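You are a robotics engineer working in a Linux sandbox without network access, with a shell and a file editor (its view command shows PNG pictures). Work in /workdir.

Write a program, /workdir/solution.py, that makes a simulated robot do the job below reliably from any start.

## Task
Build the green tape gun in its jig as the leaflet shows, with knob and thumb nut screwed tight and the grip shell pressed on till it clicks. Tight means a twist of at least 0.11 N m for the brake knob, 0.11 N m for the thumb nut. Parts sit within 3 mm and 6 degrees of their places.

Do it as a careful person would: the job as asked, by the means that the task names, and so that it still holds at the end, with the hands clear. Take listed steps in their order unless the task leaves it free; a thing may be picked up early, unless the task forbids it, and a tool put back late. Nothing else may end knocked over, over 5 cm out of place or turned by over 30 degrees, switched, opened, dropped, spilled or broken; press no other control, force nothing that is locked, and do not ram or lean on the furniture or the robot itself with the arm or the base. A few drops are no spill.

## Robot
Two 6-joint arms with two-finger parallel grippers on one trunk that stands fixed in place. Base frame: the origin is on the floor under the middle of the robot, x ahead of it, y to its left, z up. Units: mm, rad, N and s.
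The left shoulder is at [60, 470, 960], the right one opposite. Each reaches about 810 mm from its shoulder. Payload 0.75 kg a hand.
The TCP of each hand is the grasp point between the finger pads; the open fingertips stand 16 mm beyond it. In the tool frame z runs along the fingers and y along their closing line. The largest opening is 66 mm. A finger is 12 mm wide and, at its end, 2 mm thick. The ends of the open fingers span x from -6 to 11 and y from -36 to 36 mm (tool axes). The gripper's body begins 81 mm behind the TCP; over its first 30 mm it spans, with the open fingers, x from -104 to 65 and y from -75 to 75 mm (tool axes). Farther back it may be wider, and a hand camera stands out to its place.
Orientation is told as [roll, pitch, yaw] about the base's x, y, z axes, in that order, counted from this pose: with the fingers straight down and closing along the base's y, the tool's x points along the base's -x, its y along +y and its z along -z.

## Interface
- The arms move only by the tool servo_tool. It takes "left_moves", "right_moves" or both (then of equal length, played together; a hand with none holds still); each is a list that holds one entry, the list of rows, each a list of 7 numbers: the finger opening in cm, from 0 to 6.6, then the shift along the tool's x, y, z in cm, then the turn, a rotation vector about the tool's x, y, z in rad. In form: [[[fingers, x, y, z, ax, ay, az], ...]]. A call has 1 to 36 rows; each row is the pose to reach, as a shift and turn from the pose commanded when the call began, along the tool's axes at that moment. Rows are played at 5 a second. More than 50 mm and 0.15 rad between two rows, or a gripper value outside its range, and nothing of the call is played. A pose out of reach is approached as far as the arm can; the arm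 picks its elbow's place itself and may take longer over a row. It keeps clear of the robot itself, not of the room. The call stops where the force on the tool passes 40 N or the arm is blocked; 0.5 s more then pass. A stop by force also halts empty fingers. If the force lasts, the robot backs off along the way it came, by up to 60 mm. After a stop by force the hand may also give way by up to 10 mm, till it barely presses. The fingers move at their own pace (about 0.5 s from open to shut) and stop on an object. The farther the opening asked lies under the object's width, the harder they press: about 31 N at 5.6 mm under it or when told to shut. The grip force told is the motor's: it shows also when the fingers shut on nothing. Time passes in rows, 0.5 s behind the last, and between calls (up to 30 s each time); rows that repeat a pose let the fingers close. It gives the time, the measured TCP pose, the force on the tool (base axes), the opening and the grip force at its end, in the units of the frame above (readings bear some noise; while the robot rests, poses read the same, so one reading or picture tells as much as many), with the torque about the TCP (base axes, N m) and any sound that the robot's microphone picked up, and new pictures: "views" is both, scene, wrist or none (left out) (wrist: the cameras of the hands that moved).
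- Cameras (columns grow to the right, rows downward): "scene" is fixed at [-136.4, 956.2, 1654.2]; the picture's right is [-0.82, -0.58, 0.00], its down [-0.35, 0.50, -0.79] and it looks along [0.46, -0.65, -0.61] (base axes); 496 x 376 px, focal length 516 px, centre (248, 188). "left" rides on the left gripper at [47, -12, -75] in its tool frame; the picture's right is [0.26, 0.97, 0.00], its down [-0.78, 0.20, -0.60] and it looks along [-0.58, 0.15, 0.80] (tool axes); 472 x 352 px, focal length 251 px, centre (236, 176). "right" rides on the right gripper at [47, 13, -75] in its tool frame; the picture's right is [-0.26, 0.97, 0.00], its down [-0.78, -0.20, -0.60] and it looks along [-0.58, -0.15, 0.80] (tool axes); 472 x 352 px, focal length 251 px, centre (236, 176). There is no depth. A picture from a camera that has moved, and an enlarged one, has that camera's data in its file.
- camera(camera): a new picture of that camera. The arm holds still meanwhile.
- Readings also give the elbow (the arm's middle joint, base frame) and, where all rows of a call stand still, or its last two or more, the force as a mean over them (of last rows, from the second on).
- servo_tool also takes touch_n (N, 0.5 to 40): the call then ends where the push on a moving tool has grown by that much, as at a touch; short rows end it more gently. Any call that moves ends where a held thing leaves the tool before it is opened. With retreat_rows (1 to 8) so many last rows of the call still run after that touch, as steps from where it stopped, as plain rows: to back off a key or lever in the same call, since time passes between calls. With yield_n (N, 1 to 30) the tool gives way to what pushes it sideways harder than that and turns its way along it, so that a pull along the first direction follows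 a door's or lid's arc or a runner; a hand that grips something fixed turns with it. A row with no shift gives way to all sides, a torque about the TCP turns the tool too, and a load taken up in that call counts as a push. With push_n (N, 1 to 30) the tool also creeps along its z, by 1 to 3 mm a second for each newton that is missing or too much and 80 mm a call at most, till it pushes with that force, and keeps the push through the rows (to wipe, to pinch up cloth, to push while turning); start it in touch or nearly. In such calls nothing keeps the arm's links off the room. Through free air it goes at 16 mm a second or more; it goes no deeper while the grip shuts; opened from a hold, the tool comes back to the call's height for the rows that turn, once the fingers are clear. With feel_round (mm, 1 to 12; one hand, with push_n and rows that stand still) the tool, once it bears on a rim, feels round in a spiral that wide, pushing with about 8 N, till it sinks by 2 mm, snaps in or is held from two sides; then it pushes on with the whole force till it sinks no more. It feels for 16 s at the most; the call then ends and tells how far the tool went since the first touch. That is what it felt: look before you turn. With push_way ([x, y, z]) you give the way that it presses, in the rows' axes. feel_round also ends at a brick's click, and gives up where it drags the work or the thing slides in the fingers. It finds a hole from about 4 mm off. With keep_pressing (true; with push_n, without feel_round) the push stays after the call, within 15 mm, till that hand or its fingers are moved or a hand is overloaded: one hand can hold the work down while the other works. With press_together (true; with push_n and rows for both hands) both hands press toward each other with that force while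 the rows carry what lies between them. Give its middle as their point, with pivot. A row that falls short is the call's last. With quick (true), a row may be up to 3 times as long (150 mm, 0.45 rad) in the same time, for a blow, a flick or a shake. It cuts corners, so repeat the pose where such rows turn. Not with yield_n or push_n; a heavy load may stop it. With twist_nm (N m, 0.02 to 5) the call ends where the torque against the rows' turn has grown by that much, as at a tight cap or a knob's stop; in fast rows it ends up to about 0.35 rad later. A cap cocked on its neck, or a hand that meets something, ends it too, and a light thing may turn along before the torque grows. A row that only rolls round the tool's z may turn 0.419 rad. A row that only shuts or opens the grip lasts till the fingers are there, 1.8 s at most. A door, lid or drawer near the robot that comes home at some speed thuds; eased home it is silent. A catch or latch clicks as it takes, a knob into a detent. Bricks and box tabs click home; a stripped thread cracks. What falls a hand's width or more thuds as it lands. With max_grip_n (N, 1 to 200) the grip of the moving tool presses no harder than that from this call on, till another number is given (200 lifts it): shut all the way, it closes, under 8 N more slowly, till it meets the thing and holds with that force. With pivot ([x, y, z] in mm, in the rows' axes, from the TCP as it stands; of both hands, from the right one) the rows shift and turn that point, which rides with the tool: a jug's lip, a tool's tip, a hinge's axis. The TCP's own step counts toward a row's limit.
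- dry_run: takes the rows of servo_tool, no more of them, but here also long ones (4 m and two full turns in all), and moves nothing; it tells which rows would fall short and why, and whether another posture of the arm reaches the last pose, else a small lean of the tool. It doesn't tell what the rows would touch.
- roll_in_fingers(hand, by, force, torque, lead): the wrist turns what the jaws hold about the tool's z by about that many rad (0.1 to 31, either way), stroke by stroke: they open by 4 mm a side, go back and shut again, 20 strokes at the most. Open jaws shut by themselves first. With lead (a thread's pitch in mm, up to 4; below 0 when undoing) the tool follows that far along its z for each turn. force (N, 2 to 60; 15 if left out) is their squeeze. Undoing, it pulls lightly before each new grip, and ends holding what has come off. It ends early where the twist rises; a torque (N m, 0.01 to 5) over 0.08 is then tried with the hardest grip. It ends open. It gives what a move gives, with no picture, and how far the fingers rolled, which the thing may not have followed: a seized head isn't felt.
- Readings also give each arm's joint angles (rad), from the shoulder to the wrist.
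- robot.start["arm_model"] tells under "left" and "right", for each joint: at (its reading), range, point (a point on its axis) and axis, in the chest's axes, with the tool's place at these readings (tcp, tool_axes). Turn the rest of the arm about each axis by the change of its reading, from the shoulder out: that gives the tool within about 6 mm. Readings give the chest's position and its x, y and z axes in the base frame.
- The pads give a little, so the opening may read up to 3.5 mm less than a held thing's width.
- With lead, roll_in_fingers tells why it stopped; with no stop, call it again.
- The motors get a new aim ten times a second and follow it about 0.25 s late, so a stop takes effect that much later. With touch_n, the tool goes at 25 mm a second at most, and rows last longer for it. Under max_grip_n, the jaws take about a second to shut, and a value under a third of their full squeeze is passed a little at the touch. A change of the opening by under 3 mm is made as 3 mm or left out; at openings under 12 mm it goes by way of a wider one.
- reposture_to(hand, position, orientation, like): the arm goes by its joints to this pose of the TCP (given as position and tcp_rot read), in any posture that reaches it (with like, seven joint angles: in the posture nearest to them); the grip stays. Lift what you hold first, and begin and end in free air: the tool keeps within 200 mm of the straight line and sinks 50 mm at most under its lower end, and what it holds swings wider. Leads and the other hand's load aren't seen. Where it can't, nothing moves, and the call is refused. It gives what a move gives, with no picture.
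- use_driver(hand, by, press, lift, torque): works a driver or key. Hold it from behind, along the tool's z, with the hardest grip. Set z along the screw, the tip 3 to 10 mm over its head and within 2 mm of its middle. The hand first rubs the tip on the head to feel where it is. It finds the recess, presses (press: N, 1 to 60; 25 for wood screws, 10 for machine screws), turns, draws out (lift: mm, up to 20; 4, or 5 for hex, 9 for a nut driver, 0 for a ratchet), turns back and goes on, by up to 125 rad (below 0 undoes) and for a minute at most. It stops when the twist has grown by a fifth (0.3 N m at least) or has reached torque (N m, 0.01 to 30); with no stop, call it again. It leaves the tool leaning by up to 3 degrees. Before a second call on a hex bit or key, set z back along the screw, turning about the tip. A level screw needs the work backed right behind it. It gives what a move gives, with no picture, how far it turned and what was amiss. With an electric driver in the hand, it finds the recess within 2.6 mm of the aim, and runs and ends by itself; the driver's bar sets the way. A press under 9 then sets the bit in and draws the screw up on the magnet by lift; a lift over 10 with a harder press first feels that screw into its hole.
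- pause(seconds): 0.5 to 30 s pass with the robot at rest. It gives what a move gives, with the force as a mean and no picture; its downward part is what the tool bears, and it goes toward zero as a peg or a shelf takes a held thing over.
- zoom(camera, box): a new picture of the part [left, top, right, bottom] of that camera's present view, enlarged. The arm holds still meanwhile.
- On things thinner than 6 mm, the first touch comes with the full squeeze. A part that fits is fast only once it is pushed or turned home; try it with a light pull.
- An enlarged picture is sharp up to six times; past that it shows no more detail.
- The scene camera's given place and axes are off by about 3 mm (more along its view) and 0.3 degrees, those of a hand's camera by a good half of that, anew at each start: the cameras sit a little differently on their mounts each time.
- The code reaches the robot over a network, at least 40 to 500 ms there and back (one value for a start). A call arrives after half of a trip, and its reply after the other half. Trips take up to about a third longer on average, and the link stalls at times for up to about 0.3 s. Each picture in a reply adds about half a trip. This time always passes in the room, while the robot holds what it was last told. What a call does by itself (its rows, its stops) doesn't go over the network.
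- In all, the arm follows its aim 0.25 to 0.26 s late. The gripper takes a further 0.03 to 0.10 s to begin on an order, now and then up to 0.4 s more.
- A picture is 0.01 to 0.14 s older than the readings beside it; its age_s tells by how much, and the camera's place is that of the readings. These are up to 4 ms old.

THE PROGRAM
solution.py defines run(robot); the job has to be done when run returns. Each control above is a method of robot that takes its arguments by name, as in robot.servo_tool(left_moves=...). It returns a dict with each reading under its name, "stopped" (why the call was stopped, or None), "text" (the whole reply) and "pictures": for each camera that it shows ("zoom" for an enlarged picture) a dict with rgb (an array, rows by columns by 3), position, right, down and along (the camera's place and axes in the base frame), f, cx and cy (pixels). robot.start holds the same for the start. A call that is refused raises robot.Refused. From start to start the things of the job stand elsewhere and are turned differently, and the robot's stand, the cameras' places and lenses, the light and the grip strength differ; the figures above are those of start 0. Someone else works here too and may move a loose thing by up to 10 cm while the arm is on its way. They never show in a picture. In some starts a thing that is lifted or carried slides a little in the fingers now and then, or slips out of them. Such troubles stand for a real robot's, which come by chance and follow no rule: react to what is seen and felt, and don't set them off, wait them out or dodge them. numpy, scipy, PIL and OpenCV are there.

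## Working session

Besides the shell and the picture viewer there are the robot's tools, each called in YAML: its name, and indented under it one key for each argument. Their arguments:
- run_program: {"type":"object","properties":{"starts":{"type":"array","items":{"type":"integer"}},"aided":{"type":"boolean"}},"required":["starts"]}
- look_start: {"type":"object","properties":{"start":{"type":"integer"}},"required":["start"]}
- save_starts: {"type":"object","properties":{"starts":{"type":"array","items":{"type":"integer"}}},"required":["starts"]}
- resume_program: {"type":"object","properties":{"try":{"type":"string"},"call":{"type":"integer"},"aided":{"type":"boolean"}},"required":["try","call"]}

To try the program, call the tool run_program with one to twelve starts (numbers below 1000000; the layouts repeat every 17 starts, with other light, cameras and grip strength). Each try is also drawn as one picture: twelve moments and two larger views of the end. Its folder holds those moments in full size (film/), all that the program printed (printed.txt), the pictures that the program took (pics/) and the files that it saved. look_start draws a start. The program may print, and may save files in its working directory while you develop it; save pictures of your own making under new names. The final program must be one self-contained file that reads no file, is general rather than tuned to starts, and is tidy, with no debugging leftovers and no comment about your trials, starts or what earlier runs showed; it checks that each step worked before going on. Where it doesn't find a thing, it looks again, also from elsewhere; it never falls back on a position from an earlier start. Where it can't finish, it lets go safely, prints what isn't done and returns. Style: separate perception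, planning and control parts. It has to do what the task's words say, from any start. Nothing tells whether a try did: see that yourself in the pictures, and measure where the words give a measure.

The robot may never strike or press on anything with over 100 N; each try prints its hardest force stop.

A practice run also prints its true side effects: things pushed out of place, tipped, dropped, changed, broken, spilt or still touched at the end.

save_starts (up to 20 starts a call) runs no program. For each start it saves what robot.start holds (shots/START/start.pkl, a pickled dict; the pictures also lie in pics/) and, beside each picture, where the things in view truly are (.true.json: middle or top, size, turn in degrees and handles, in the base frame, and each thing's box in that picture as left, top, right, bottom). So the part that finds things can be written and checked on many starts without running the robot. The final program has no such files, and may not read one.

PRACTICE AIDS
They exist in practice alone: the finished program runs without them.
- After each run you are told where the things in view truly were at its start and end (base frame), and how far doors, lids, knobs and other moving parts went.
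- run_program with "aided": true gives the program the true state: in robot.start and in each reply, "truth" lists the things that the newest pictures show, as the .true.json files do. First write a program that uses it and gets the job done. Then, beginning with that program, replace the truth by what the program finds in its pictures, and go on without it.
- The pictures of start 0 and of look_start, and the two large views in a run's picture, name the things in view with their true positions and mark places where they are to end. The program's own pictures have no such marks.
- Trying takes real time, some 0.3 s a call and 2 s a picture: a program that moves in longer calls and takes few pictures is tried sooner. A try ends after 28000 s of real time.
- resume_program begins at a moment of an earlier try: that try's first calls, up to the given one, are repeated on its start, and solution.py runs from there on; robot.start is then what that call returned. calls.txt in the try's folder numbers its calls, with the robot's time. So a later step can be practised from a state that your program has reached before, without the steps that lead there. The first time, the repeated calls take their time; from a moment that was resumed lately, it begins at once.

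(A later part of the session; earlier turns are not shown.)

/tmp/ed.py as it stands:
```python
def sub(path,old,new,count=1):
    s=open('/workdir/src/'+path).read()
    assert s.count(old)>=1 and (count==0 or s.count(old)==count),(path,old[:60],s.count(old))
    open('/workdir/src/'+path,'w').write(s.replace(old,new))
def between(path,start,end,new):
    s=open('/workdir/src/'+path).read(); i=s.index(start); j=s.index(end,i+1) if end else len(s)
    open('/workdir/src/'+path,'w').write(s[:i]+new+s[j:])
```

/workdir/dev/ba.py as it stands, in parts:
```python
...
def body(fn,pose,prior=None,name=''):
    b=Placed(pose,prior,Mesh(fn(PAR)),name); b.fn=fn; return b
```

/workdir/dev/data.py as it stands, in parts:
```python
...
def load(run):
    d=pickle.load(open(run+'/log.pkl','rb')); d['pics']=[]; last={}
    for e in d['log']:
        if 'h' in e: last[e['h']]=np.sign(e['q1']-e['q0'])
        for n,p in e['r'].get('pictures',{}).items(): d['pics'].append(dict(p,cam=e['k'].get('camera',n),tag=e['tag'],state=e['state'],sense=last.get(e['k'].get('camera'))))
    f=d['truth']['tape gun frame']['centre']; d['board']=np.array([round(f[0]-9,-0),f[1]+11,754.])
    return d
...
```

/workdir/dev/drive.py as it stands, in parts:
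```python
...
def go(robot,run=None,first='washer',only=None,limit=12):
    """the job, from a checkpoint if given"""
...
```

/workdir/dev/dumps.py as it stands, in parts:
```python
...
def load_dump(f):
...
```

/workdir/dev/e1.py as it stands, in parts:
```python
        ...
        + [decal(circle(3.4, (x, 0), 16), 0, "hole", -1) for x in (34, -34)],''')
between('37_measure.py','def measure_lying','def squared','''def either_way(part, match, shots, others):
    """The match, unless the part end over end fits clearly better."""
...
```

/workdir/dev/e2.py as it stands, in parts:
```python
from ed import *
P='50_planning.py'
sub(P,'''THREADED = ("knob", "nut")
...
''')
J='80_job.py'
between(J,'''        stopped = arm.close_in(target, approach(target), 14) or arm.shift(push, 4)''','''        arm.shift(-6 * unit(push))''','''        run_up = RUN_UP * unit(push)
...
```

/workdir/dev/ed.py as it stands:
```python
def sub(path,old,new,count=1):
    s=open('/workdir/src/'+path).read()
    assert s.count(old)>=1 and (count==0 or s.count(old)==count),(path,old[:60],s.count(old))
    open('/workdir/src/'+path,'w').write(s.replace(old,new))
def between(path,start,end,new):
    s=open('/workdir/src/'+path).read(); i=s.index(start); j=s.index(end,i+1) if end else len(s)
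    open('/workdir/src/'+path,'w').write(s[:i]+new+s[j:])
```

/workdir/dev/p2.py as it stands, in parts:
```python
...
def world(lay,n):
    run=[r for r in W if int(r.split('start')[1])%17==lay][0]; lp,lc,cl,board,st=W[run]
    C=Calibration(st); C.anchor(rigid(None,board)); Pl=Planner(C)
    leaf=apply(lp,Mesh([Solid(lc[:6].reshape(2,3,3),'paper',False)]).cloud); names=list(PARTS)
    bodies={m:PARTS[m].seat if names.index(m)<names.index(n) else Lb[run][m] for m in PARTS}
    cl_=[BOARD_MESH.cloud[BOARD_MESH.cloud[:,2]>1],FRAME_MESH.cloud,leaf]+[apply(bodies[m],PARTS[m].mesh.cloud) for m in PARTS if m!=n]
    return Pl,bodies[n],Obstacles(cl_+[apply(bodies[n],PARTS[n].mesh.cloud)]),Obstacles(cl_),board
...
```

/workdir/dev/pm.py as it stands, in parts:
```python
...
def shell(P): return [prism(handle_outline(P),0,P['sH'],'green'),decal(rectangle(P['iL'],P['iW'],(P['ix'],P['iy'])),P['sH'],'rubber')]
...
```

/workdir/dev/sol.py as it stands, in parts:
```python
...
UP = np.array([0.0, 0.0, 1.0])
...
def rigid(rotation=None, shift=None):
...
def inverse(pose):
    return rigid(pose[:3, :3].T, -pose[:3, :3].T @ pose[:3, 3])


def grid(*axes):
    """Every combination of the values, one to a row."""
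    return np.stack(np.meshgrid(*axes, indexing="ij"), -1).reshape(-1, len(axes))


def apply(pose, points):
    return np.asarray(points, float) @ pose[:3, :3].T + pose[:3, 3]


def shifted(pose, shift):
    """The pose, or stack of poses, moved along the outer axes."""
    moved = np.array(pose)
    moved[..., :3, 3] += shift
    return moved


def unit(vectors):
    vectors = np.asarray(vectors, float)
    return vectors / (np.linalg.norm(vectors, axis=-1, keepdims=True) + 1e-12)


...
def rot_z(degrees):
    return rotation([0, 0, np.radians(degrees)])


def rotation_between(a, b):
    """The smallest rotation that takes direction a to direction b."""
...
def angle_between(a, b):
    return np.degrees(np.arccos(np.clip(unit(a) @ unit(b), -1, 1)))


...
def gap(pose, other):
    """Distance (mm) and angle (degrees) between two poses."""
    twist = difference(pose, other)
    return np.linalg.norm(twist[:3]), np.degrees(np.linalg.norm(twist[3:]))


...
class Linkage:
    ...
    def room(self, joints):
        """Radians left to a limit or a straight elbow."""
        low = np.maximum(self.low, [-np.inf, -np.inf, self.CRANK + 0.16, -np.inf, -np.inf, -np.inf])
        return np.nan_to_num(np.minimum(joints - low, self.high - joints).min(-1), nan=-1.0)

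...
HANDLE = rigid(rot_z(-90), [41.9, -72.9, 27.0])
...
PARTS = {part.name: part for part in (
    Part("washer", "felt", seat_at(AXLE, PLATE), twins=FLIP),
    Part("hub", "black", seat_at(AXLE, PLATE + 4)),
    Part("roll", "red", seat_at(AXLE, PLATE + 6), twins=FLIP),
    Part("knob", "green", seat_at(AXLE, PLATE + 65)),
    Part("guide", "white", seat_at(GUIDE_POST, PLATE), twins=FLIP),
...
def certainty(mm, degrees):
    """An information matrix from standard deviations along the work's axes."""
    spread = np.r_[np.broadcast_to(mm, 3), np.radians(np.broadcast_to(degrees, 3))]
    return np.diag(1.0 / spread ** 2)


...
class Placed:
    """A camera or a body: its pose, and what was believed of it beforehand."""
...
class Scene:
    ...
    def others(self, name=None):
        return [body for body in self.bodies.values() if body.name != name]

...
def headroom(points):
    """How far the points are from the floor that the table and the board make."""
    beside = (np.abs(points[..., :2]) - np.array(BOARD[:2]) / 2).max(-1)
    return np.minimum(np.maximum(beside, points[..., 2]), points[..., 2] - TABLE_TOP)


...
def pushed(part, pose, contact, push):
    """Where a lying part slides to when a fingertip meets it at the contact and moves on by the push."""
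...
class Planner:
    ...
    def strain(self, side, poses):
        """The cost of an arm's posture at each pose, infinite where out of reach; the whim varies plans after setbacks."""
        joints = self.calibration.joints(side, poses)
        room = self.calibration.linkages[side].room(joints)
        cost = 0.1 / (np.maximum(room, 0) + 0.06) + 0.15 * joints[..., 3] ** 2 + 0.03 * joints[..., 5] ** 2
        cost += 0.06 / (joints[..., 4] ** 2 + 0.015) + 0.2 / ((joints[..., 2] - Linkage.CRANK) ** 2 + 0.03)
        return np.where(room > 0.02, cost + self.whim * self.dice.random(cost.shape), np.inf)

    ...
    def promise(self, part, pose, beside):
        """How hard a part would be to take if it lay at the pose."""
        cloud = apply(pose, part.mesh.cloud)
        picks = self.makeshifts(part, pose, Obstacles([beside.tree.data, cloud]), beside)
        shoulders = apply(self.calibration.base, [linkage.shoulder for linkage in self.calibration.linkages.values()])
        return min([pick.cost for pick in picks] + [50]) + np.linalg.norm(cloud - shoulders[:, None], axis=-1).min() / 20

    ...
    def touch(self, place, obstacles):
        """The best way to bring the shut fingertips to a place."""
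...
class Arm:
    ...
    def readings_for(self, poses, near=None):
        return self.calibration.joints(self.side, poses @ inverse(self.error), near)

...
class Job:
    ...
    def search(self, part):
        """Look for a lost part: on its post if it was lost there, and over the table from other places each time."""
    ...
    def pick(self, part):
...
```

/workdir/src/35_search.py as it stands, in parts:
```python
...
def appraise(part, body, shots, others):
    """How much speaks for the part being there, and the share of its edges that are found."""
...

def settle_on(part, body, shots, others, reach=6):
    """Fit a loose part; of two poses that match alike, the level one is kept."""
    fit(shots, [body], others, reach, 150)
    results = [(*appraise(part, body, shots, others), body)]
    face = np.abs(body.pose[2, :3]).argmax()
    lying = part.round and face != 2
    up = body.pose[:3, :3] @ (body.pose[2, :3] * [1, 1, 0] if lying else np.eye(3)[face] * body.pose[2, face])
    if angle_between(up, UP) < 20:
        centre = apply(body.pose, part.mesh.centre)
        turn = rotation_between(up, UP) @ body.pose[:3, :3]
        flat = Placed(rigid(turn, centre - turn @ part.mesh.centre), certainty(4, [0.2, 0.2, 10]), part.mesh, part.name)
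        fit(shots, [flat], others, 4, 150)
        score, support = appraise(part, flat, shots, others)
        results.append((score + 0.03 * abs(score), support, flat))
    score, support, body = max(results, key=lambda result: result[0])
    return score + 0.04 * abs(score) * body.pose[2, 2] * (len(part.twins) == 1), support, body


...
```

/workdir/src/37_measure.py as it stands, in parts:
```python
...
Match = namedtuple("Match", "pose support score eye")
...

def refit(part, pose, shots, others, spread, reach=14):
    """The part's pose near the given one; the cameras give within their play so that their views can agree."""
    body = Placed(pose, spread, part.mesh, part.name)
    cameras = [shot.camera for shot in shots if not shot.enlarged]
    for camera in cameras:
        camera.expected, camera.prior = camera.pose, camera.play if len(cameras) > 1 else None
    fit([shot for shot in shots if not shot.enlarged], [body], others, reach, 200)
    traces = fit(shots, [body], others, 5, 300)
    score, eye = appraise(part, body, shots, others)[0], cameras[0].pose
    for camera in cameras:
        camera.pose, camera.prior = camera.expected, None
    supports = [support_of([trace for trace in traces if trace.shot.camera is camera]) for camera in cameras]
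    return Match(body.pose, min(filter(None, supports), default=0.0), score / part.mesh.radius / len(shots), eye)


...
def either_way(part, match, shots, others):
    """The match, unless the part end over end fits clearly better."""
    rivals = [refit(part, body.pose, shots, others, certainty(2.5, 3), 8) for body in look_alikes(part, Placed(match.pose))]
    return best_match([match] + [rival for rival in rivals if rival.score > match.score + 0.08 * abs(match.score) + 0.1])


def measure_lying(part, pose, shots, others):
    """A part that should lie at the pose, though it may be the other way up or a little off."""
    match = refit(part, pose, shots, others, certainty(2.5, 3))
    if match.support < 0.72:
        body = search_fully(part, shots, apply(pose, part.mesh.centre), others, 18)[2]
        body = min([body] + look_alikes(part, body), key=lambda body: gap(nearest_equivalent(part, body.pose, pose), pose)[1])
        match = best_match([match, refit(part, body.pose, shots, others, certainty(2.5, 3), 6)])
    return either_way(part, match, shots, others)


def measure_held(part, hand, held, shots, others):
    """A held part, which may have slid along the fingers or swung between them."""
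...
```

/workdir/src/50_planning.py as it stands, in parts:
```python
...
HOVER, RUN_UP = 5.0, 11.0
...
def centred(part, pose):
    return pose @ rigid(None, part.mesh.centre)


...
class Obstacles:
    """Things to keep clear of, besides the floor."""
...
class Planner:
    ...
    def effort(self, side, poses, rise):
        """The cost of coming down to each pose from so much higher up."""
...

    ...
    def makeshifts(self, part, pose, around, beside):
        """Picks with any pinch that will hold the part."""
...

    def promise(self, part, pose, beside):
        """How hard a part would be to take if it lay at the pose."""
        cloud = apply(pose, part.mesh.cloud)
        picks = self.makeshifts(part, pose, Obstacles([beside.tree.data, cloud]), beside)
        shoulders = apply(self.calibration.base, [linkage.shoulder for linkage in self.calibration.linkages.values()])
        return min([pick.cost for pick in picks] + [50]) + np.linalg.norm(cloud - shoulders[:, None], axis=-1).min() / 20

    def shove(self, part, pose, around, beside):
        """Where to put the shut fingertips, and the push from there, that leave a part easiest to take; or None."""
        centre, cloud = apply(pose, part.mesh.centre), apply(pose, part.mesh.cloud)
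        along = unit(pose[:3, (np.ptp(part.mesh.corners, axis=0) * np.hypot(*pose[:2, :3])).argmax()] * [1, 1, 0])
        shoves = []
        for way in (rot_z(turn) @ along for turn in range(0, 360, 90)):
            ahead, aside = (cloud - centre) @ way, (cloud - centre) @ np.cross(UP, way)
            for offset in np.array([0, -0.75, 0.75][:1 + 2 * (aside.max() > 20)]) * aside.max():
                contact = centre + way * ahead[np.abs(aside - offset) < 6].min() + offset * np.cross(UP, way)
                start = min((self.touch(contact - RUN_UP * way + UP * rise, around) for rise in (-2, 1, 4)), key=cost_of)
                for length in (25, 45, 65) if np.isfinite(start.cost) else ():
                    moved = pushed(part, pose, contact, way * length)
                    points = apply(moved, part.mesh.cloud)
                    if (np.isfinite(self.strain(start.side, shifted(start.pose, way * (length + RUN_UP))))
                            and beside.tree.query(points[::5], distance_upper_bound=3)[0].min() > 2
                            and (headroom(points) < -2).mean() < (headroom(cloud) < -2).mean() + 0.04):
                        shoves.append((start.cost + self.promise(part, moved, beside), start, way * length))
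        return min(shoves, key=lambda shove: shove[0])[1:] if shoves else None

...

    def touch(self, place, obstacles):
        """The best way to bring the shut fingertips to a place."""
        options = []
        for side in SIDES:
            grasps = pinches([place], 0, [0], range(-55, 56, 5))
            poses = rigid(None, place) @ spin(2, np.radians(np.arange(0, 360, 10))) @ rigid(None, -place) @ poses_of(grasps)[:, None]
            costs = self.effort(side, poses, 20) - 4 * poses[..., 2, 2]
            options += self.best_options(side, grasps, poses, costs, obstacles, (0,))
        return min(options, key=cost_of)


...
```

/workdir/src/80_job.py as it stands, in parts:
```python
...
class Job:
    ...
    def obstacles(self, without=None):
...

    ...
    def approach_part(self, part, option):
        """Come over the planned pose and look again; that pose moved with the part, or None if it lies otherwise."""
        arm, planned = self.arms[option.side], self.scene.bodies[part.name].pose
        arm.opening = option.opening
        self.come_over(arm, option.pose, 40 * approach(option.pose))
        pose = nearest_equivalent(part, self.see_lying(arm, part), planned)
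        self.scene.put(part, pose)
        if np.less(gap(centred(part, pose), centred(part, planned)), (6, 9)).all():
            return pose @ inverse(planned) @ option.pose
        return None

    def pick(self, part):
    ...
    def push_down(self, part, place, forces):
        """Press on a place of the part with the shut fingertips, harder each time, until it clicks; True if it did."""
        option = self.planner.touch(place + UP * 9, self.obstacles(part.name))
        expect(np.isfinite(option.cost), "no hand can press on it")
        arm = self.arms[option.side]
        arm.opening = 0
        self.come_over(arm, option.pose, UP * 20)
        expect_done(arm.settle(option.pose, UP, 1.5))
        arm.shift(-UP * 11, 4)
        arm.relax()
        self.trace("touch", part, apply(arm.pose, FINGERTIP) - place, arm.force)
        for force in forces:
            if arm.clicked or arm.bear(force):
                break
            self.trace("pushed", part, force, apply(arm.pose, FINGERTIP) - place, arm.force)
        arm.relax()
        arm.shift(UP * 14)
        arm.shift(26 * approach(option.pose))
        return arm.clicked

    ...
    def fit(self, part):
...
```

```bash
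cd /workdir/dev; export OMP_NUM_THREADS=1; cat > q2.py <<'E'
from p2 import *
import sys
for lay in map(int,sys.argv[1].split(',')):
    Pl,pose,o,so,board=world(lay,'shell'); part=PARTS['shell']
    centre, cloud = apply(pose, part.mesh.centre), apply(pose, part.mesh.cloud)
    print(lay,board,centre,'x',pose[:3,0]*100,'z',pose[:3,2]*100,'pen',(headroom(cloud) < -2).mean())
    along = unit(pose[:3, (np.ptp(part.mesh.corners, axis=0) * np.hypot(*pose[:2, :3])).argmax()] * [1, 1, 0])
    for way in (rot_z(turn) @ along for turn in range(0, 360, 90)):
        ahead, aside = (cloud - centre) @ way, (cloud - centre) @ np.cross(UP, way)
        for offset in np.array([0, -0.75, 0.75][:1 + 2 * (aside.max() > 20)]) * aside.max():
            contact = centre + way * ahead[np.abs(aside - offset) < 6].min() + offset * np.cross(UP, way)
            start = min((Pl.touch(contact - RUN_UP * way + UP * rise, o) for rise in (-2, 1, 4)), key=cost_of)
            print('  way',way*10,'off',round(offset),'contact',contact,'cost',round(start.cost,1))
            for length in (25,45,65) if np.isfinite(start.cost) else ():
                moved = pushed(part, pose, contact, way * length); points = apply(moved, part.mesh.cloud)
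                print('      ',length,round(float(Pl.strain(start.side, shifted(start.pose, way * (length + RUN_UP)))),1),so.tree.query(points[::5], distance_upper_bound=30)[0].min().round(),(headroom(points) < -2).mean().round(2),apply(moved,part.mesh.centre),round(Pl.promise(part,moved,so),1))
E
python3 q2.py 5,14; grep -v "^== check\|found" ../runs/023_start39/trace.txt | cut -c1-150 | head -12
```

```text
5 [505.  50. 754.] [ 144.7 -291.5   -0.6] x [ 12.3 -98.9  -8.2] z [37.  -3.1 92.9] pen 0.012921940928270042
  way [ 1.2 -9.9  0. ] off 0 contact [ 137.7 -235.5   -0.6] cost 5.6
       25 0.7 inf 0.01 [ 147.7 -316.3   -0.6] 81.9
       45 0.7 inf 0.01 [ 150.2 -336.2   -0.6] 81.7
       65 0.7 inf 0.01 [ 152.7 -356.    -0.6] 81.7
  way [9.9 1.2 0. ] off 0 contact [ 126.4 -293.8   -0.6] cost 5.8
       25 1.3 inf 0.01 [ 169.5 -288.4   -0.6] 83.2
       45 inf inf 0.01 [ 189.3 -286.    -0.6] 84.1
       65 inf inf 0.01 [ 209.2 -283.5   -0.6] 85.1
  way [9.9 1.2 0. ] off -42 contact [ 132.9 -335.7   -0.6] cost 5.6
       25 2.6 inf 0.02 [ 153.8 -286.5   -0.6] 82.7
       45 inf inf 0.02 [ 160.8 -285.7   -0.6] 82.4
       65 inf inf 0.03 [ 168.6 -287.5   -0.6] 42.0
  way [9.9 1.2 0. ] off 42 contact [ 122.1 -251.6   -0.6] cost 6.0
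       25 inf inf 0.02 [ 154.8 -294.2   -0.6] 43.6
       45 inf inf 0.04 [ 161.7 -293.4   -0.6] 37.1
       65 inf inf 0.04 [ 168.9 -289.9   -0.6] 36.0
  way [-1.2  9.9  0. ] off 0 contact [ 151.6 -347.5   -0.6] cost 4.6
       25 0.9 inf 0.03 [ 141.6 -266.7   -0.6] 82.3
       45 1.0 inf 0.04 [ 139.1 -246.8   -0.6] 82.5
       65 1.0 inf 0.08 [ 136.6 -227.    -0.6] 82.7
  way [-9.9 -1.2  0. ] off 0 contact [ 162.8 -289.3   -0.6] cost 5.0
       25 0.8 inf 0.21 [ 119.8 -294.6   -0.6] 80.9
       45 0.9 inf 0.34 [ 100.  -297.1   -0.6] 79.9
       65 1.0 13.0 0.33 [  80.1 -299.5   -0.6] 79.0
  way [-9.9 -1.2  0. ] off -42 contact [ 156.  -247.4   -0.6] cost 5.9
       25 0.7 inf 0.1 [ 135.5 -296.4   -0.6] 81.7
       45 0.6 inf 0.14 [ 128.5 -297.    -0.6] 44.0
       65 0.6 20.0 0.17 [ 120.6 -295.1   -0.6] 37.8
  way [-9.9 -1.2  0. ] off 42 contact [ 167.8 -331.4   -0.6] cost 4.8
       25 1.0 inf 0.13 [ 134.4 -288.6   -0.6] 38.7
       45 1.0 inf 0.21 [ 127.6 -289.2   -0.6] 34.5
       65 0.9 inf 0.26 [ 120.5 -292.6   -0.6] 33.0
14 [555.  50. 754.] [ 145.7 -337.3    0.4] x [21.3 97.7 -0.2] z [ 48.  -10.3  87.1] pen 0.0
  way [2.1 9.8 0. ] off 0 contact [ 133.8 -391.9    0.4] cost 4.8
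       25 1.1 inf 0.0 [ 151.1 -312.9    0.4] 83.6
       45 1.2 inf 0.0 [ 155.3 -293.4    0.4] 84.0
       65 1.4 inf 0.0 [ 159.6 -273.8    0.4] 84.5
  way [-9.8  2.1  0. ] off 0 contact [ 163.5 -341.2    0.4] cost 5.2
       25 1.0 inf 0.07 [ 121.3 -332.     0.4] 82.0
       45 1.2 inf 0.25 [ 101.8 -327.7    0.4] 44.2
       65 1.4 28.0 0.27 [  82.2 -323.4    0.4] 41.3
  way [-9.8  2.1  0. ] off -42 contact [ 171.5 -300.1    0.4] cost 5.6
       25 1.0 inf 0.03 [ 135.3 -339.     0.4] 83.3
       45 1.1 inf 0.14 [ 128.4 -337.6    0.4] 83.0
       65 1.2 inf 0.2 [ 121.6 -333.3    0.4] 82.1
  way [-9.8  2.1  0. ] off 42 contact [ 153.8 -381.9    0.4] cost 5.0
       25 0.8 inf 0.01 [ 137.  -331.3    0.4] 38.5
       45 0.9 inf 0.03 [ 130.1 -329.8    0.4] 35.9
       65 0.9 inf 0.09 [ 122.2 -330.7    0.4] 34.9
  way [-2.1 -9.8  0. ] off 0 contact [ 157.6 -282.8    0.4] cost 6.1
       25 1.1 inf 0.0 [ 140.4 -361.7    0.4] 82.6
       45 1.1 inf 0.0 [ 136.1 -381.3    0.4] 82.2
       65 1.1 inf 0.0 [ 131.8 -400.8    0.4] 81.9
  way [ 9.8 -2.1  0. ] off 0 contact [ 128.  -333.4    0.4] cost 5.6
       25 1.3 inf 0.0 [ 170.1 -342.7    0.4] 84.1
       45 inf inf 0.0 [ 189.7 -346.9    0.4] 85.0
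       65 inf inf 0.0 [ 209.2 -351.2    0.4] 85.9
  way [ 9.8 -2.1  0. ] off -42 contact [ 120.4 -374.6    0.4] cost 4.6
       25 1.1 inf 0.0 [ 156.1 -335.8    0.4] 84.3
       45 1.3 inf 0.0 [ 162.9 -337.4    0.4] 84.5
       65 1.5 inf 0.0 [ 169.9 -341.8    0.4] 84.2
  way [ 9.8 -2.1  0. ] off 42 contact [ 137.1 -292.6    0.4] cost 6.0
       25 1.7 inf 0.0 [ 154.5 -343.5    0.4] 44.0
       45 inf inf 0.0 [ 161.2 -345.2    0.4] 38.1
       65 inf inf 0.0 [ 169.1 -344.3    0.4] 37.3
[31 86s] seen shell v1 sup 0.71 sc 7.5 [ 141.3 -291.3    4.2] tilt 26 ([141, -292, 3], 26, -84) n2
[34 96s] shoved shell [  5.2 -53.7   0. ] [0.8 0.7 1.5] [ 5.1  3.4 -2.6]
[39 102s] seen shell v2 sup 0.79 sc 9.6 [ 162.8 -326.    -5. ] tilt 3 ([163, -327, -7], 0, -76) n2
[42 115s] far right [2.8 1.3] [ 155.4 -363.   137.8]
[42 115s] seen shell v3 sup 0.77 sc 9.3 [ 163.9 -326.3   -4.6] tilt 5 ([163, -327, -7], 0, -76) n2
[44 120s] at grasp shell right [  3.5  -1.2 -15. ] 15.8 0
!! shell: the fingers missed it
[48 128s] seen shell v4 sup 0.75 sc 8.1 [ 164.1 -326.4   -3.6] tilt 3 ([163, -327, -7], 0, -76) n2
[61 153s] at grasp shell right [-1.4 -0.5 -3.5] 23.4 0
[63 155s] shut shell 35.1 39.154617
[66 158s] held shell v5 sup 0.44 sc -1.3 [ 161.4 -332.1   14. ] tilt 32 ([165, -329, 18], 27, -70) n2 in [-38.9  -4.5  21.7] w 32.7
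[68 158s] held shell v6 sup 0.50 sc -0.3 [ 158.8 -333.2   18. ] tilt 30 ([165, -329, 19], 27, -70) n2 in [-38.9  -4.5  21.7] w 32.7
```

```bash
cd /workdir/dev; cat > e3.py <<'E'
from ed import *
P='50_planning.py'
between(P,'''        shoves = []
        for way in (rot_z(turn)''','''        return min(shoves''','''        face = np.abs(pose[2, :3]).argmax()
        downhill, shoves = pose[:3, face] * pose[2, face] * (not part.round), []
        for way in (rot_z(turn) @ along for turn in range(0, 360, 90)):
            ahead, aside = (cloud - centre) @ way, (cloud - centre) @ np.cross(UP, way)
            offsets = np.array([0, -0.75, 0.75][:1 + 2 * (aside.max() > 20)]) * aside.max()
            for offset, length in grid(offsets, (25, 50)) if way @ downhill > -0.15 else ():
                contact = centre + way * ahead[np.abs(aside - offset) < 6].min() + offset * np.cross(UP, way)
                moved = pushed(part, pose, contact, way * length)
                points = apply(moved, part.mesh.cloud)
                if (beside.tree.query(points[::5], distance_upper_bound=3)[0].min() < 2
                        or (headroom(points) < -2).mean() > (headroom(cloud) < -2).mean() + 0.04):
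                    continue
                start = min((self.touch(contact - RUN_UP * way + UP * rise, around, way * (RUN_UP + length))
                             for rise in (-2, 2)), key=cost_of)
                if np.isfinite(start.cost):
                    shoves.append((start.cost / 2 + self.promise(part, moved, beside), start, way * length))
''')
sub(P,'''    def touch(self, place, obstacles):
        """The best way to bring the shut fingertips to a place."""''','''    def touch(self, place, obstacles, onward):
        """The best way to bring the shut fingertips to a place, and so much farther."""''')
sub(P,'''            costs = self.effort(side, poses, 20) - 4 * poses[..., 2, 2]
''','''            costs = self.effort(side, poses, 20) + self.strain(side, shifted(poses, onward)) - 4 * poses[..., 2, 2]
''')
J='80_job.py'
sub(J,'self.planner.touch(place + UP * 9, self.obstacles(part.name))','self.planner.touch(place + UP * 9, self.obstacles(part.name), -UP * 15)')
sub(J,'''        if np.less(gap(centred(part, pose), centred(part, planned)), (6, 9)).all():
            return pose @ inverse(planned) @ option.pose
        return None
''','''        target = pose @ inverse(planned) @ option.pose
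        alike = np.less(gap(centred(part, pose), centred(part, planned)), (6, 9)).all()
        return target if alike and arm.linkage.room(arm.readings_for(target, arm.goal)) > 0.005 else None
''')
between('35_search.py','def settle_on','    score, support, body = max(results, key=lambda result','''def levelled(part, pose, limit):
    """The pose laid level, if it is within so many degrees of that; else None."""
    face = np.abs(pose[2, :3]).argmax()
    lying = part.round and face != 2
    up = pose[:3, :3] @ (pose[2, :3] * [1, 1, 0] if lying else np.eye(3)[face] * pose[2, face])
    turn = rotation_between(up, UP) @ pose[:3, :3]
    return rigid(turn, apply(pose, part.mesh.centre) - turn @ part.mesh.centre) if angle_between(up, UP) < limit else None


def settle_on(part, body, shots, others, reach=6):
    """Fit a loose part; of two poses that match alike, the level one is kept."""
    fit(shots, [body], others, reach, 150)
    results = [(*appraise(part, body, shots, others), body)]
    pose = levelled(part, body.pose, 20)
    if pose is not None:
        flat = Placed(pose, certainty(4, [0.2, 0.2, 10]), part.mesh, part.name)
        fit(shots, [flat], others, 4, 150)
        score, support = appraise(part, flat, shots, others)
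        results.append((score + 0.03 * abs(score), support, flat))
''')
sub('37_measure.py','''    return either_way(part, match, shots, others)


def measure_held''','''    match = either_way(part, match, shots, others)
    pose = levelled(part, match.pose, 8)
    flat = match if pose is None else refit(part, pose, shots, others, certainty(2.5, [0.4, 0.4, 3]), 6)
    return flat if flat.support > match.support - 0.04 else match


def measure_held''')
E
python3 e3.py; cd ..; python3 build.py; cd dev; export OMP_NUM_THREADS=1; time python3 p4.py 1,5,14 shell; cat > q3.py <<'E'
from dumps import *
import glob,sys
for f in sorted(sum([glob.glob(f'/workdir/runs/{p}/v*.pkl') for p in sys.argv[1:]],[])):
    d=pickle.load(open(f,'rb'))
    if d['what']!='seen' or d['truth'] is None: continue
    part=PARTS[d['name']]
    if np.linalg.norm((d['pose']-part.seat)[:2,3])<8: continue
    d,part,S,shots=load_dump(f)
    m=measure_lying(part,d['pose'],shots,S.others(part.name)); t=d['truth']
    print(f[14:-4],part.name,len(shots),'old',apply(d['pose'],part.mesh.centre)-t[0],round(angle_between(d['pose'][:3,2],UP)),'new',apply(m.pose,part.mesh.centre)-t[0],round(angle_between(m.pose[:3,2],UP)),'true',t[1],f'{m.support:.2f}',flush=True)
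E
python3 q3.py 023_start3[4589] 023_start4[489] 022_start2
```

```text
1 she:SHOVE[49.  9.  0.]R~s0.6(9)
5 she:SHOVE[-3. 25.  0.]SHOVE[-3. 25.  0.]SHOVE[-3. 25.  0.](9)
14 she:SHOVE[-11. -49.   0.]SHOVE[-11. -49.   0.]SHOVE[ 49. -11.   0.](17)
023_start34/v001 guide 2 old [-2.1 -1.4  1.8] 89 new [-1.6 -1.4  1.4] 89 true 90 0.83
023_start34/v008 shell 2 old [ 3.7 -3.7  1.8] 11 new [ 2.6 -5.   2.4] 11 true 12 0.67
023_start34/v023 shell 2 old [49.2 32.3  1. ] 18 new [49.2 32.4  1.1] 18 true 0 0.69
023_start34/v024 shell 2 old [46.7 37.  -3. ] 154 new [46.4 37.1 -4.2] 154 true 0 0.67
023_start34/v025 shell 2 old [48.9 35.8  0.5] 157 new [48.9 35.2 -1.5] 156 true 0 0.68
023_start34/v026 shell 2 old [47.2 36.9 -4.6] 151 new [46.4 37.2 -7.3] 150 true 0 0.71
023_start35/v001 shell 1 old [-2.3 -1.4 -3.7] 23 new [-2.4 -1.3 -3.6] 23 true 25 0.81
023_start35/v002 shell 2 old [-1.4  0.5  1.8] 169 new [-1.6  0.7  2. ] 169 true 180 0.47
023_start35/v003 shell 2 old [-5.9  0.3  2.7] 170 new [-3.3  0.3  1. ] 167 true 180 0.55
023_start35/v004 shell 1 old [ 0.6 -1.  -0.6] 176 new [ 0.6 -0.7 -0.8] 176 true 180 0.76
023_start35/v005 shell 1 old [ 0.3 -0.8 -0.1] 177 new [-0.2  0.2  0.2] 180 true 180 0.80
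023_start35/v006 shell 2 old [ 0.4 -0.9 -0. ] 178 new [-0.1 -0.1  0.1] 180 true 180 0.79
023_start38/v001 shell 2 old [-2.2 -1.8 -1.2] 2 new [-2.1 -1.9 -1.3] 1 true 0 0.80
023_start38/v004 shell 2 old [ 0.1 -1.2 -0.1] 6 new [ 0.7 -1.2  0.3] 0 true 0 0.79
023_start39/v001 shell 2 old [0.3 0.7 1.2] 26 new [0.2 0.7 1.3] 26 true 26 0.71
023_start39/v002 shell 2 old [-0.2  1.   2. ] 3 new [0.5 0.8 1.6] 2 true 0 0.76
023_start39/v003 shell 2 old [0.9 0.7 2.4] 5 new [1.5 0.5 0.7] 0 true 0 0.76
023_start39/v004 shell 2 old [1.1 0.6 3.4] 3 new [1.3 0.9 2.7] 1 true 0 0.72
023_start44/v001 shell 2 old [-0.2 -0.4  1. ] 29 new [-0.2 -0.4  1.1] 29 true 32 0.83
023_start44/v003 shell 2 old [-0.3 -2.1  1.1] 4 new [-0.7 -2.1  0.9] 1 true 0 0.78
023_start44/v004 shell 2 old [-0.3  0.7 -0.6] 4 new [-0.6  0.7 -0.4] 1 true 0 0.81
023_start44/v007 shell 2 old [-0.6  3.8 -4.3] 178 new [-1.1  0.1  0. ] 1 true 0 0.80
023_start44/v008 shell 2 old [-1.1  1.2 -0.5] 3 new [-1.4  1.2 -0.3] 0 true 0 0.79
023_start44/v009 shell 2 old [-1.1  0.5  0.2] 4 new [-1.5  0.4  0.4] 1 true 0 0.81
023_start44/v011 shell 2 old [-0.3  0.5 -0.7] 4 new [-0.7  0.5 -0.5] 0 true 0 0.80
023_start44/v012 shell 2 old [-0.2  0.5 -0.5] 5 new [-0.6  0.4 -0.1] 1 true 0 0.81
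023_start44/v014 shell 2 old [-0.9  0.3 -1. ] 4 new [-1.4  0.2 -0.8] 0 true 0 0.80
023_start44/v015 shell 2 old [-1.   0.3 -0.5] 5 new [-1.4  0.3 -0.4] 1 true 0 0.82
023_start44/v017 shell 2 old [-1.1 -0.2 -0.5] 4 new [-1.6 -0.3 -0.2] 0 true 0 0.81
023_start44/v018 shell 2 old [-0.9 -0.2 -0.8] 5 new [-1.2 -0.2 -0.6] 1 true 0 0.81
023_start48/v001 shell 2 old [-49.7 -57.4  50.2] 90 new [-49.8 -58.1  50.9] 90 true 0 0.56
023_start48/v002 shell 2 old [-49.8 -60.   52.5] 90 new [-50.  -60.9  53.2] 90 true 0 0.55
023_start48/v003 shell 2 old [ 0.5 -0.5  1.9] 2 new [1.3 0.5 1.2] 1 true 0 0.66
023_start48/v004 shell 2 old [0.8 0.  2.5] 2 new [0.9 0.3 2.4] 1 true 0 0.68
023_start48/v005 shell 2 old [1.5 0.4 1.6] 2 new [1.7 0.6 1.4] 1 true 0 0.69
023_start48/v006 shell 2 old [-1.2 -2.6  3.1] 2 new [-1.  -2.6  3.1] 1 true 0 0.70
023_start49/v001 guide 2 old [-3.5 -5.1  0.7] 65 new [-3.6 -5.2  1. ] 66 true 66 0.85
023_start49/v002 guide 2 old [-0.1 -0.8  1.7] 63 new [-0.1 -0.8  1.6] 63 true 66 0.83
023_start49/v009 rubber 2 old [ 0.4 -0.7 -0.4] 0 new [ 0.4 -0.8 -0.4] 0 true 0 0.76
023_start49/v010 rubber 2 old [ -6.3 -70.8 -33. ] 92 new [-10.1 -61.3 -33. ] 90 true 0 0.00
023_start49/v011 rubber 2 old [ -8.7 -66.1 -24.9] 90 new [-10.5 -60.1 -33. ] 90 true 0 0.00
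023_start49/v012 rubber 2 old [ 0.1 -0.5 -0.4] 0 new [ 0.1 -0.5 -0.3] 0 true 0 0.76
023_start49/v017 wiper 2 old [ 0.6 -0.3 -0.8] 3 new [-1.2 -0.1  1.5] 0 true 3 0.72
real	0m36.977s
user	0m36.834s
sys	0m0.108s
```

```bash
cd /workdir/dev; cat > e4.py <<'E'
from ed import *
P='50_planning.py'
sub(P,"for rise in (-2, 2)), key","for rise in (-2, 1, 4)), key")
between(P,'    def promise(self','    def shove(self','''    def promise(self, part, pose, beside):
        """How hard a part would be to take if it lay at the pose: least so when near, and pointing at a shoulder."""
        cloud = apply(pose, part.mesh.cloud)
        picks = self.makeshifts(part, pose, Obstacles([beside.tree.data, cloud]), beside)
        shoulders = apply(self.calibration.base, [linkage.shoulder for linkage in self.calibration.linkages.values()])
        distances = min(np.linalg.norm(cloud - shoulders[:, None], axis=-1), key=np.mean)
        return min([pick.cost for pick in picks] + [50]) + distances.mean() / 20 - np.ptp(distances) / 4

''')
M='37_measure.py'
sub(M,'''def refit(''','''def is_possible(part, pose):
    """Whether the part would be neither under the floor nor inside the frame's handle, which looks like the shell."""
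    x, y, z = apply(inverse(HANDLE) @ pose, part.mesh.centre)
    return headroom(apply(pose, part.mesh.corners)).min() > -9 and not (abs(x) < 56 and abs(y) < 16 and z < 0)


def refit(''')
sub(M,'''    supports = [''','''    if not is_possible(part, body.pose):
        return Match(body.pose, 0.0, -np.inf, eye)
    supports = [''')
sub(M,'''match.score + 0.08 * abs(match.score) + 0.1])''','''max(1.08 * match.score, match.score) + 0.1])''')
E
python3 e4.py; cd ..; python3 build.py; cd dev; export OMP_NUM_THREADS=1; time python3 p4.py 1,5,14 shell
cd ..; cat > solution.py <<'E'
import sys
sys.path.insert(0,'/workdir/dev')
from drive import *
import re
ONLY={0:['shell'],1:['shell'],5:['shell'],7:['shell'],10:['shell'],14:['shell'],15:['wiper'],4:['shell']}
def run(robot):
    start=int(re.search(r'start(\d+)',os.getcwd()).group(1))
    go(robot,only=ONLY[start%17],limit=16)
E
```

```text
1 she:SHOVE[49.  9.  0.]R~s0.6(15)
5 she:SHOVE[50.  6.  0.]R*s0.7(11)
14 she:SHOVE[ 49. -11.   0.]R~d<15>Rs0.5(10)
real	0m39.059s
user	0m38.531s
sys	0m0.169s
```

run_program:
  starts: [35,39,48,44,41,49,34]
  aided: true

```text
start 35: the program ran to its end; ended at 467 s after 217 calls; force stops 0; side effects: none; picture: runs/024_start35/film.png
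truly, at the start (base frame, mm): felt washer middle [480.0, 125.0, 765.0], turned -90.0 degrees; tape hub middle [379.0, 100.0, 770.0], turned -76.0 degrees; red tape roll middle [692.0, 273.0, 774.0], turned -171.0 degrees; rubber roller middle [492.0, -235.0, 780.0], turned -96.0 degrees; guide roller middle [557.0, -212.0, 780.0], turned -115.0 degrees; tape wiper middle [528.0, -381.0, 759.0], turned -111.0 degrees; cheek plate middle [580.0, -305.0, 765.0], turned -90.0 degrees; brake knob middle [575.0, 109.0, 762.0], turned -15.0 degrees; thumb nut middle [393.0, -13.0, 746.0], turned -29.0 degrees; grip shell middle [692.0, -360.0, 759.0], turned 102.0 degrees; tape gun board middle [555.0, -50.0, 757.0], turned -90.0 degrees; tape gun frame middle [564.0, -61.0, 793.0], turned -90.0 degrees
truly, at the end (base frame, mm): felt washer middle [480.0, 125.0, 765.0], turned -90.0 degrees; tape hub middle [379.0, 100.0, 770.0], turned -76.0 degrees; red tape roll middle [692.0, 273.0, 774.0], turned -171.0 degrees; rubber roller middle [492.0, -235.0, 780.0], turned -96.0 degrees; guide roller middle [557.0, -212.0, 780.0], turned -115.0 degrees; tape wiper middle [528.0, -381.0, 759.0], turned -110.0 degrees; cheek plate middle [580.0, -305.0, 765.0], turned -90.0 degrees; brake knob middle [575.0, 109.0, 762.0], turned -15.0 degrees; thumb nut middle [393.0, -13.0, 746.0], turned -29.0 degrees; grip shell middle [706.0, -81.0, 747.0], turned 95.0 degrees
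truly, parts that move: orange gun brake knob turns from 0 (shut) to 180 (open) degrees: 0 at the start, 0 to 0 on the way, 0 at the end; orange gun hub turns from 0 (shut) to 360 (open) degrees: -0 at the start, -0 to -0 on the way, -0 at the end; orange gun tape guide turns from 0 (shut) to 38 (open) degrees: -0.2 at the start, -0.2 to -0.2 on the way, -0.2 at the end; orange gun roller turns from 0 (shut) to 360 (open) degrees: -0 at the start, -0 to -0 on the way, -0 at the end; first clear tape length turns from 0 (shut) to 140 (open) degrees: -0 at the start, -0 to -0 on the way, -0 at the end
shell: no hand can take it as it seems to lie
shell: no hand can take it as it seems to lie
shell: no hand can take it as it seems to lie
LEFT ['shell'] calls 217 cpu 181

start 39: the program ran to its end; ended at 507 s after 191 calls; force stops 0; side effects: none; picture: runs/024_start39/film.png
truly, at the start (base frame, mm): felt washer middle [430.0, 225.0, 765.0], turned -90.0 degrees; tape hub middle [362.0, 389.0, 782.0], turned -152.0 degrees; red tape roll middle [622.0, 387.0, 775.0], turned 175.0 degrees; rubber roller middle [631.0, -113.0, 780.0], turned 163.0 degrees; guide roller middle [519.0, -111.0, 780.0], turned -34.0 degrees; tape wiper middle [563.0, -313.0, 765.0], turned -24.0 degrees; cheek plate middle [530.0, -205.0, 765.0], turned -90.0 degrees; brake knob middle [619.0, 234.0, 762.0], turned 17.0 degrees; thumb nut middle [340.0, 189.0, 746.0], turned -112.0 degrees; grip shell middle [646.0, -242.0, 757.0], turned -84.0 degrees; tape gun frame middle [514.0, 39.0, 793.0], turned -90.0 degrees; tape gun board middle [505.0, 50.0, 757.0], turned -90.0 degrees
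truly, at the end (base frame, mm): felt washer middle [430.0, 225.0, 765.0], turned -90.0 degrees; tape hub middle [362.0, 389.0, 782.0], turned -152.0 degrees; red tape roll middle [622.0, 387.0, 775.0], turned 175.0 degrees; rubber roller middle [631.0, -113.0, 780.0], turned 163.0 degrees; guide roller middle [519.0, -111.0, 780.0], turned -34.0 degrees; tape wiper middle [559.0, -313.0, 765.0], turned -25.0 degrees; cheek plate middle [530.0, -205.0, 765.0], turned -90.0 degrees; brake knob middle [619.0, 234.0, 762.0], turned 17.0 degrees; thumb nut middle [340.0, 189.0, 746.0], turned -112.0 degrees; grip shell middle [658.0, -186.0, 747.0], turned -85.0 degrees; orange tape gun middle [786.0, -378.0, 782.0], turned -7.0 degrees; orange gun tape guide middle [827.0, -382.0, 786.0], turned to -0.2 degrees (shut 0.0, open 38.0); empty tape core middle [737.0, -462.0, 783.0], turned 143.0 degrees; orange gun brake knob middle [737.0, -463.0, 823.0], turned to 0.0 degrees (shut 0.0, open 180.0); orange gun hub middle [738.0, -463.0, 777.0], turned to -0.0 degrees (shut 0.0, open 360.0); orange gun roller middle [842.0, -411.0, 782.0], turned to -0.0 degrees (shut 0.0, open 360.0)
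truly, parts that move: first clear tape length turns from 0 (shut) to 140 (open) degrees: 0 at the start, 0 to 0 on the way, 0 at the end; orange gun brake knob turns from 0 (shut) to 180 (open) degrees: 0 at the start, 0 to 0 on the way, 0 at the end; orange gun hub turns from 0 (shut) to 360 (open) degrees: -0 at the start, -0 to -0 on the way, -0 at the end; orange gun tape guide turns from 0 (shut) to 38 (open) degrees: -0.2 at the start, -0.2 to -0.2 on the way, -0.2 at the end; orange gun roller turns from 0 (shut) to 360 (open) degrees: -0 at the start, -0 to -0 on the way, -0 at the end
shell: no hand can take it as it seems to lie
shell: no hand can take it as it seems to lie
shell: no hand can take it as it seems to lie
shell: no hand can take it as it seems to lie
shell: no hand can take it as it seems to lie
shell: no hand can take it as it seems to lie
LEFT ['shell'] calls 191 cpu 168

start 48: the program ran to its end; ended at 246 s after 103 calls; force stops 0; side effects: none; picture: runs/024_start48/film.png
truly, at the start (base frame, mm): felt washer middle [480.0, 225.0, 765.0], turned -90.0 degrees; tape hub middle [408.0, 96.0, 781.0], turned -155.0 degrees; red tape roll middle [526.0, 396.0, 778.0], turned -57.0 degrees; rubber roller middle [495.0, -110.0, 780.0], turned -90.0 degrees; guide roller middle [535.0, -166.0, 780.0], turned 20.0 degrees; tape wiper middle [577.0, -321.0, 765.0], turned 11.0 degrees; cheek plate middle [580.0, -205.0, 765.0], turned -90.0 degrees; brake knob middle [661.0, 213.0, 762.0], turned -138.0 degrees; thumb nut middle [465.0, -297.0, 760.0], turned 81.0 degrees; grip shell middle [700.0, -288.0, 755.0], turned -102.0 degrees; tape gun board middle [555.0, 50.0, 757.0], turned -90.0 degrees; tape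 gun frame middle [564.0, 39.0, 793.0], turned -90.0 degrees; tape gun leaflet middle [817.0, 95.0, 873.0], turned -87.0 degrees
truly, at the end (base frame, mm): felt washer middle [480.0, 225.0, 765.0], turned -90.0 degrees; tape hub middle [408.0, 96.0, 781.0], turned -156.0 degrees; red tape roll middle [526.0, 396.0, 778.0], turned -57.0 degrees; rubber roller middle [495.0, -110.0, 780.0], turned -90.0 degrees; guide roller middle [535.0, -166.0, 780.0], turned 20.0 degrees; tape wiper middle [577.0, -321.0, 765.0], turned 11.0 degrees; cheek plate middle [580.0, -205.0, 765.0], turned -90.0 degrees; thumb nut middle [465.0, -297.0, 760.0], turned 81.0 degrees; grip shell middle [594.0, -24.0, 790.0], turned -91.0 degrees
truly, parts that move: orange gun brake knob turns from 0 (shut) to 180 (open) degrees: 0 at the start, 0 to 0 on the way, 0 at the end; orange gun hub turns from 0 (shut) to 360 (open) degrees: -0 at the start, -0 to -0 on the way, -0 at the end; orange gun tape guide turns from 0 (shut) to 38 (open) degrees: -0.2 at the start, -0.2 to -0.2 on the way, -0.2 at the end; orange gun roller turns from 0 (shut) to 360 (open) degrees: -0 at the start, -0 to -0 on the way, -0 at the end
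LEFT [] calls 103 cpu 70

start 44: the program ran to its end; ended at 791 s after 346 calls; force stops 0; side effects: gun grip is still touched; picture: runs/024_start44/film.png
truly, at the start (base frame, mm): felt washer middle [480.0, 225.0, 765.0], turned -90.0 degrees; tape hub middle [495.0, 325.0, 784.0], turned -90.0 degrees; red tape roll middle [633.0, 357.0, 778.0], turned 143.0 degrees; rubber roller middle [551.0, -113.0, 780.0], turned -137.0 degrees; guide roller middle [659.0, -129.0, 780.0], turned -20.0 degrees; tape wiper middle [681.0, -251.0, 759.0], turned 87.0 degrees; cheek plate middle [580.0, -205.0, 765.0], turned -90.0 degrees; brake knob middle [607.0, 225.0, 762.0], turned -172.0 degrees; thumb nut middle [459.0, -234.0, 760.0], turned -3.0 degrees; grip shell middle [502.0, -313.0, 755.0], turned -1.0 degrees; tape gun board middle [555.0, 50.0, 757.0], turned -90.0 degrees; tape gun frame middle [564.0, 39.0, 793.0], turned -90.0 degrees
truly, at the end (base frame, mm): felt washer middle [493.0, 195.0, 765.0], turned -90.0 degrees; tape hub middle [507.0, 295.0, 784.0], turned -90.0 degrees; red tape roll middle [644.0, 328.0, 778.0], turned 144.0 degrees; rubber roller middle [566.0, -144.0, 780.0], turned -137.0 degrees; guide roller middle [675.0, -159.0, 780.0], turned -20.0 degrees; tape wiper middle [698.0, -281.0, 759.0], turned 88.0 degrees; cheek plate middle [596.0, -236.0, 765.0], turned -90.0 degrees; brake knob middle [620.0, 196.0, 762.0], turned -172.0 degrees; grip shell middle [482.0, -39.0, 927.0], turned -95.0 degrees; tape gun frame middle [579.0, 7.0, 793.0], turned -89.0 degrees; tape gun board middle [569.0, 19.0, 757.0], turned -90.0 degrees; tape gun leaflet middle [808.0, 41.0, 873.0], turned -90.0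 degrees; orange tape gun middle [828.0, -332.0, 782.0], turned -8.0 degrees
truly, parts that move: orange gun brake knob turns from 0 (shut) to 180 (open) degrees: 0 at the start, 0 to 0 on the way, 0 at the end; orange gun hub turns from 0 (shut) to 360 (open) degrees: -0 at the start, -0 to -0 on the way, -0 at the end; orange gun tape guide turns from 0 (shut) to 38 (open) degrees: -0.2 at the start, -0.2 to -0.2 on the way, -0.2 at the end; orange gun roller turns from 0 (shut) to 360 (open) degrees: -0 at the start, -0 to -0 on the way, -0 at the end
shell: it did not go onto its post
shell: it did not go onto its post
shell: it did not go onto its post
shell: it did not go onto its post
shell: it did not go onto its post
shell: it did not go onto its post
shell: it did not go onto its post
shell: it has shifted in the fingers
shell: the other hand could not take it over
shell: the other hand could not take it over
shell: the other hand could not take it over
shell: the other hand could not take it over
shell: the other hand could not take it over
LEFT ['shell'] calls 346 cpu 168

start 41: the program ran to its end; ended at 409 s after 196 calls; force stops 0; side effects: none; picture: runs/024_start41/film.png
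truly, at the start (base frame, mm): felt washer middle [480.0, 125.0, 765.0], turned -90.0 degrees; tape hub middle [377.0, 90.0, 777.0], turned 84.0 degrees; red tape roll middle [608.0, 283.0, 778.0], turned -109.0 degrees; rubber roller middle [495.0, -210.0, 780.0], turned -90.0 degrees; guide roller middle [501.0, -260.0, 780.0], turned 93.0 degrees; tape wiper middle [533.0, -401.0, 757.0], turned 77.0 degrees; cheek plate middle [580.0, -305.0, 765.0], turned -90.0 degrees; brake knob middle [662.0, 102.0, 762.0], turned 157.0 degrees; thumb nut middle [380.0, -163.0, 746.0], turned -114.0 degrees; grip shell middle [635.0, -419.0, 757.0], turned -1.0 degrees; tape gun board middle [555.0, -50.0, 757.0], turned -90.0 degrees; tape gun frame middle [564.0, -61.0, 793.0], turned -90.0 degrees
truly, at the end (base frame, mm): red tape roll middle [608.0, 283.0, 778.0], turned -109.0 degrees; rubber roller middle [495.0, -210.0, 780.0], turned -90.0 degrees; guide roller middle [501.0, -260.0, 780.0], turned 93.0 degrees; tape wiper middle [532.0, -401.0, 757.0], turned 77.0 degrees; cheek plate middle [580.0, -305.0, 765.0], turned -90.0 degrees; brake knob middle [662.0, 102.0, 762.0], turned 157.0 degrees; thumb nut middle [380.0, -163.0, 746.0], turned -114.0 degrees; grip shell middle [597.0, -123.0, 790.0], turned -90.0 degrees
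truly, parts that move: orange gun hub turns from 0 (shut) to 360 (open) degrees: -0 at the start, -0 to -0 on the way, -0 at the end; orange gun tape guide turns from 0 (shut) to 38 (open) degrees: -0.2 at the start, -0.2 to -0.2 on the way, -0.2 at the end; orange gun roller turns from 0 (shut) to 360 (open) degrees: -0 at the start, -0 to -0 on the way, -0 at the end; orange gun wiper turns from -20 (shut) to 50 (open) degrees: 0 at the start, 0 to 0 on the way, 0 at the end; orange gun brake knob turns from 0 (shut) to 180 (open) degrees: 0 at the start, 0 to 0 on the way, 0 at the end
shell: the other hand could not take it over
shell: it is not on its post
LEFT [] calls 196 cpu 104

start 49: the program ran to its end; ended at 207 s after 90 calls; force stops 0; side effects: none; picture: runs/024_start49/film.png
truly, at the start (base frame, mm): felt washer middle [480.0, 125.0, 765.0], turned -90.0 degrees; tape hub middle [457.0, 223.0, 784.0], turned 73.0 degrees; red tape roll middle [624.0, 318.0, 775.0], turned -28.0 degrees; rubber roller middle [508.0, -225.0, 780.0], turned -107.0 degrees; guide roller middle [710.0, -186.0, 761.0], turned 36.0 degrees; tape wiper middle [490.0, -350.0, 779.0], turned 0.0 degrees; cheek plate middle [580.0, -305.0, 765.0], turned -90.0 degrees; brake knob middle [610.0, 128.0, 762.0], turned -14.0 degrees; thumb nut middle [387.0, -30.0, 746.0], turned -1.0 degrees; grip shell middle [667.0, -283.0, 761.0], turned -109.0 degrees
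truly, at the end (base frame, mm): felt washer middle [480.0, 125.0, 765.0], turned -90.0 degrees; tape hub middle [457.0, 223.0, 784.0], turned 73.0 degrees; red tape roll middle [624.0, 318.0, 775.0], turned -28.0 degrees; rubber roller middle [508.0, -225.0, 780.0], turned -107.0 degrees; guide roller middle [710.0, -186.0, 761.0], turned 35.0 degrees; tape wiper middle [497.0, 21.0, 783.0], turned -62.0 degrees; cheek plate middle [580.0, -305.0, 765.0], turned -90.0 degrees; brake knob middle [610.0, 128.0, 762.0], turned -14.0 degrees; thumb nut middle [387.0, -30.0, 746.0], turned -1.0 degrees; grip shell middle [667.0, -283.0, 761.0], turned -109.0 degrees
truly, parts that move: clear tape end turns from 0 (shut) to 140 (open) degrees: 0 at the start, 0 to 0 on the way, 0 at the end; orange gun brake knob turns from 0 (shut) to 180 (open) degrees: 0 at the start, 0 to 0 on the way, 0 at the end; orange gun hub turns from 0 (shut) to 360 (open) degrees: -0 at the start, -0 to -0 on the way, -0 at the end; orange gun tape guide turns from 0 (shut) to 38 (open) degrees: -0.2 at the start, -0.2 to -0.2 on the way, -0.2 at the end
LEFT [] calls 90 cpu 64

start 34: the program ran to its end; ended at 206 s after 96 calls; force stops 0; side effects: none; picture: runs/024_start34/film.png
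truly, at the start (base frame, mm): felt washer middle [430.0, 275.0, 765.0], turned -90.0 degrees; tape hub middle [415.0, 429.0, 784.0], turned 93.0 degrees; red tape roll middle [557.0, 386.0, 778.0], turned -114.0 degrees; rubber roller middle [445.0, -60.0, 780.0], turned -90.0 degrees; guide roller middle [662.0, -123.0, 747.0], turned -94.0 degrees; tape wiper middle [574.0, -175.0, 762.0], turned -103.0 degrees; cheek plate middle [530.0, -155.0, 765.0], turned -91.0 degrees; brake knob middle [545.0, 266.0, 762.0], turned -7.0 degrees; thumb nut middle [448.0, -240.0, 760.0], turned -6.0 degrees; grip shell middle [603.0, -263.0, 759.0], turned -112.0 degrees; tape gun board middle [505.0, 100.0, 757.0], turned -90.0 degrees; tape gun frame middle [514.0, 89.0, 793.0], turned -90.0 degrees
truly, at the end (base frame, mm): felt washer middle [430.0, 275.0, 765.0], turned -90.0 degrees; tape hub middle [415.0, 429.0, 784.0], turned 93.0 degrees; red tape roll middle [557.0, 386.0, 778.0], turned -114.0 degrees; guide roller middle [662.0, -123.0, 747.0], turned -94.0 degrees; tape wiper middle [574.0, -175.0, 762.0], turned -103.0 degrees; cheek plate middle [530.0, -155.0, 765.0], turned -91.0 degrees; brake knob middle [545.0, 266.0, 762.0], turned -7.0 degrees; thumb nut middle [448.0, -240.0, 760.0], turned -6.0 degrees; grip shell middle [547.0, 28.0, 790.0], turned -90.0 degrees
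truly, parts that move: orange gun brake knob turns from 0 (shut) to 180 (open) degrees: 0 at the start, 0 to 0 on the way, 0 at the end; orange gun hub turns from 0 (shut) to 360 (open) degrees: -0 at the start, -0 to -0 on the way, -0 at the end; orange gun tape guide turns from 0 (shut) to 38 (open) degrees: -0.2 at the start, -0.2 to -0.2 on the way, -0.2 at the end; orange gun roller turns from 0 (shut) to 360 (open) degrees: -0 at the start, -0 to -0 on the way, -0 at the end
LEFT [] calls 96 cpu 77
```

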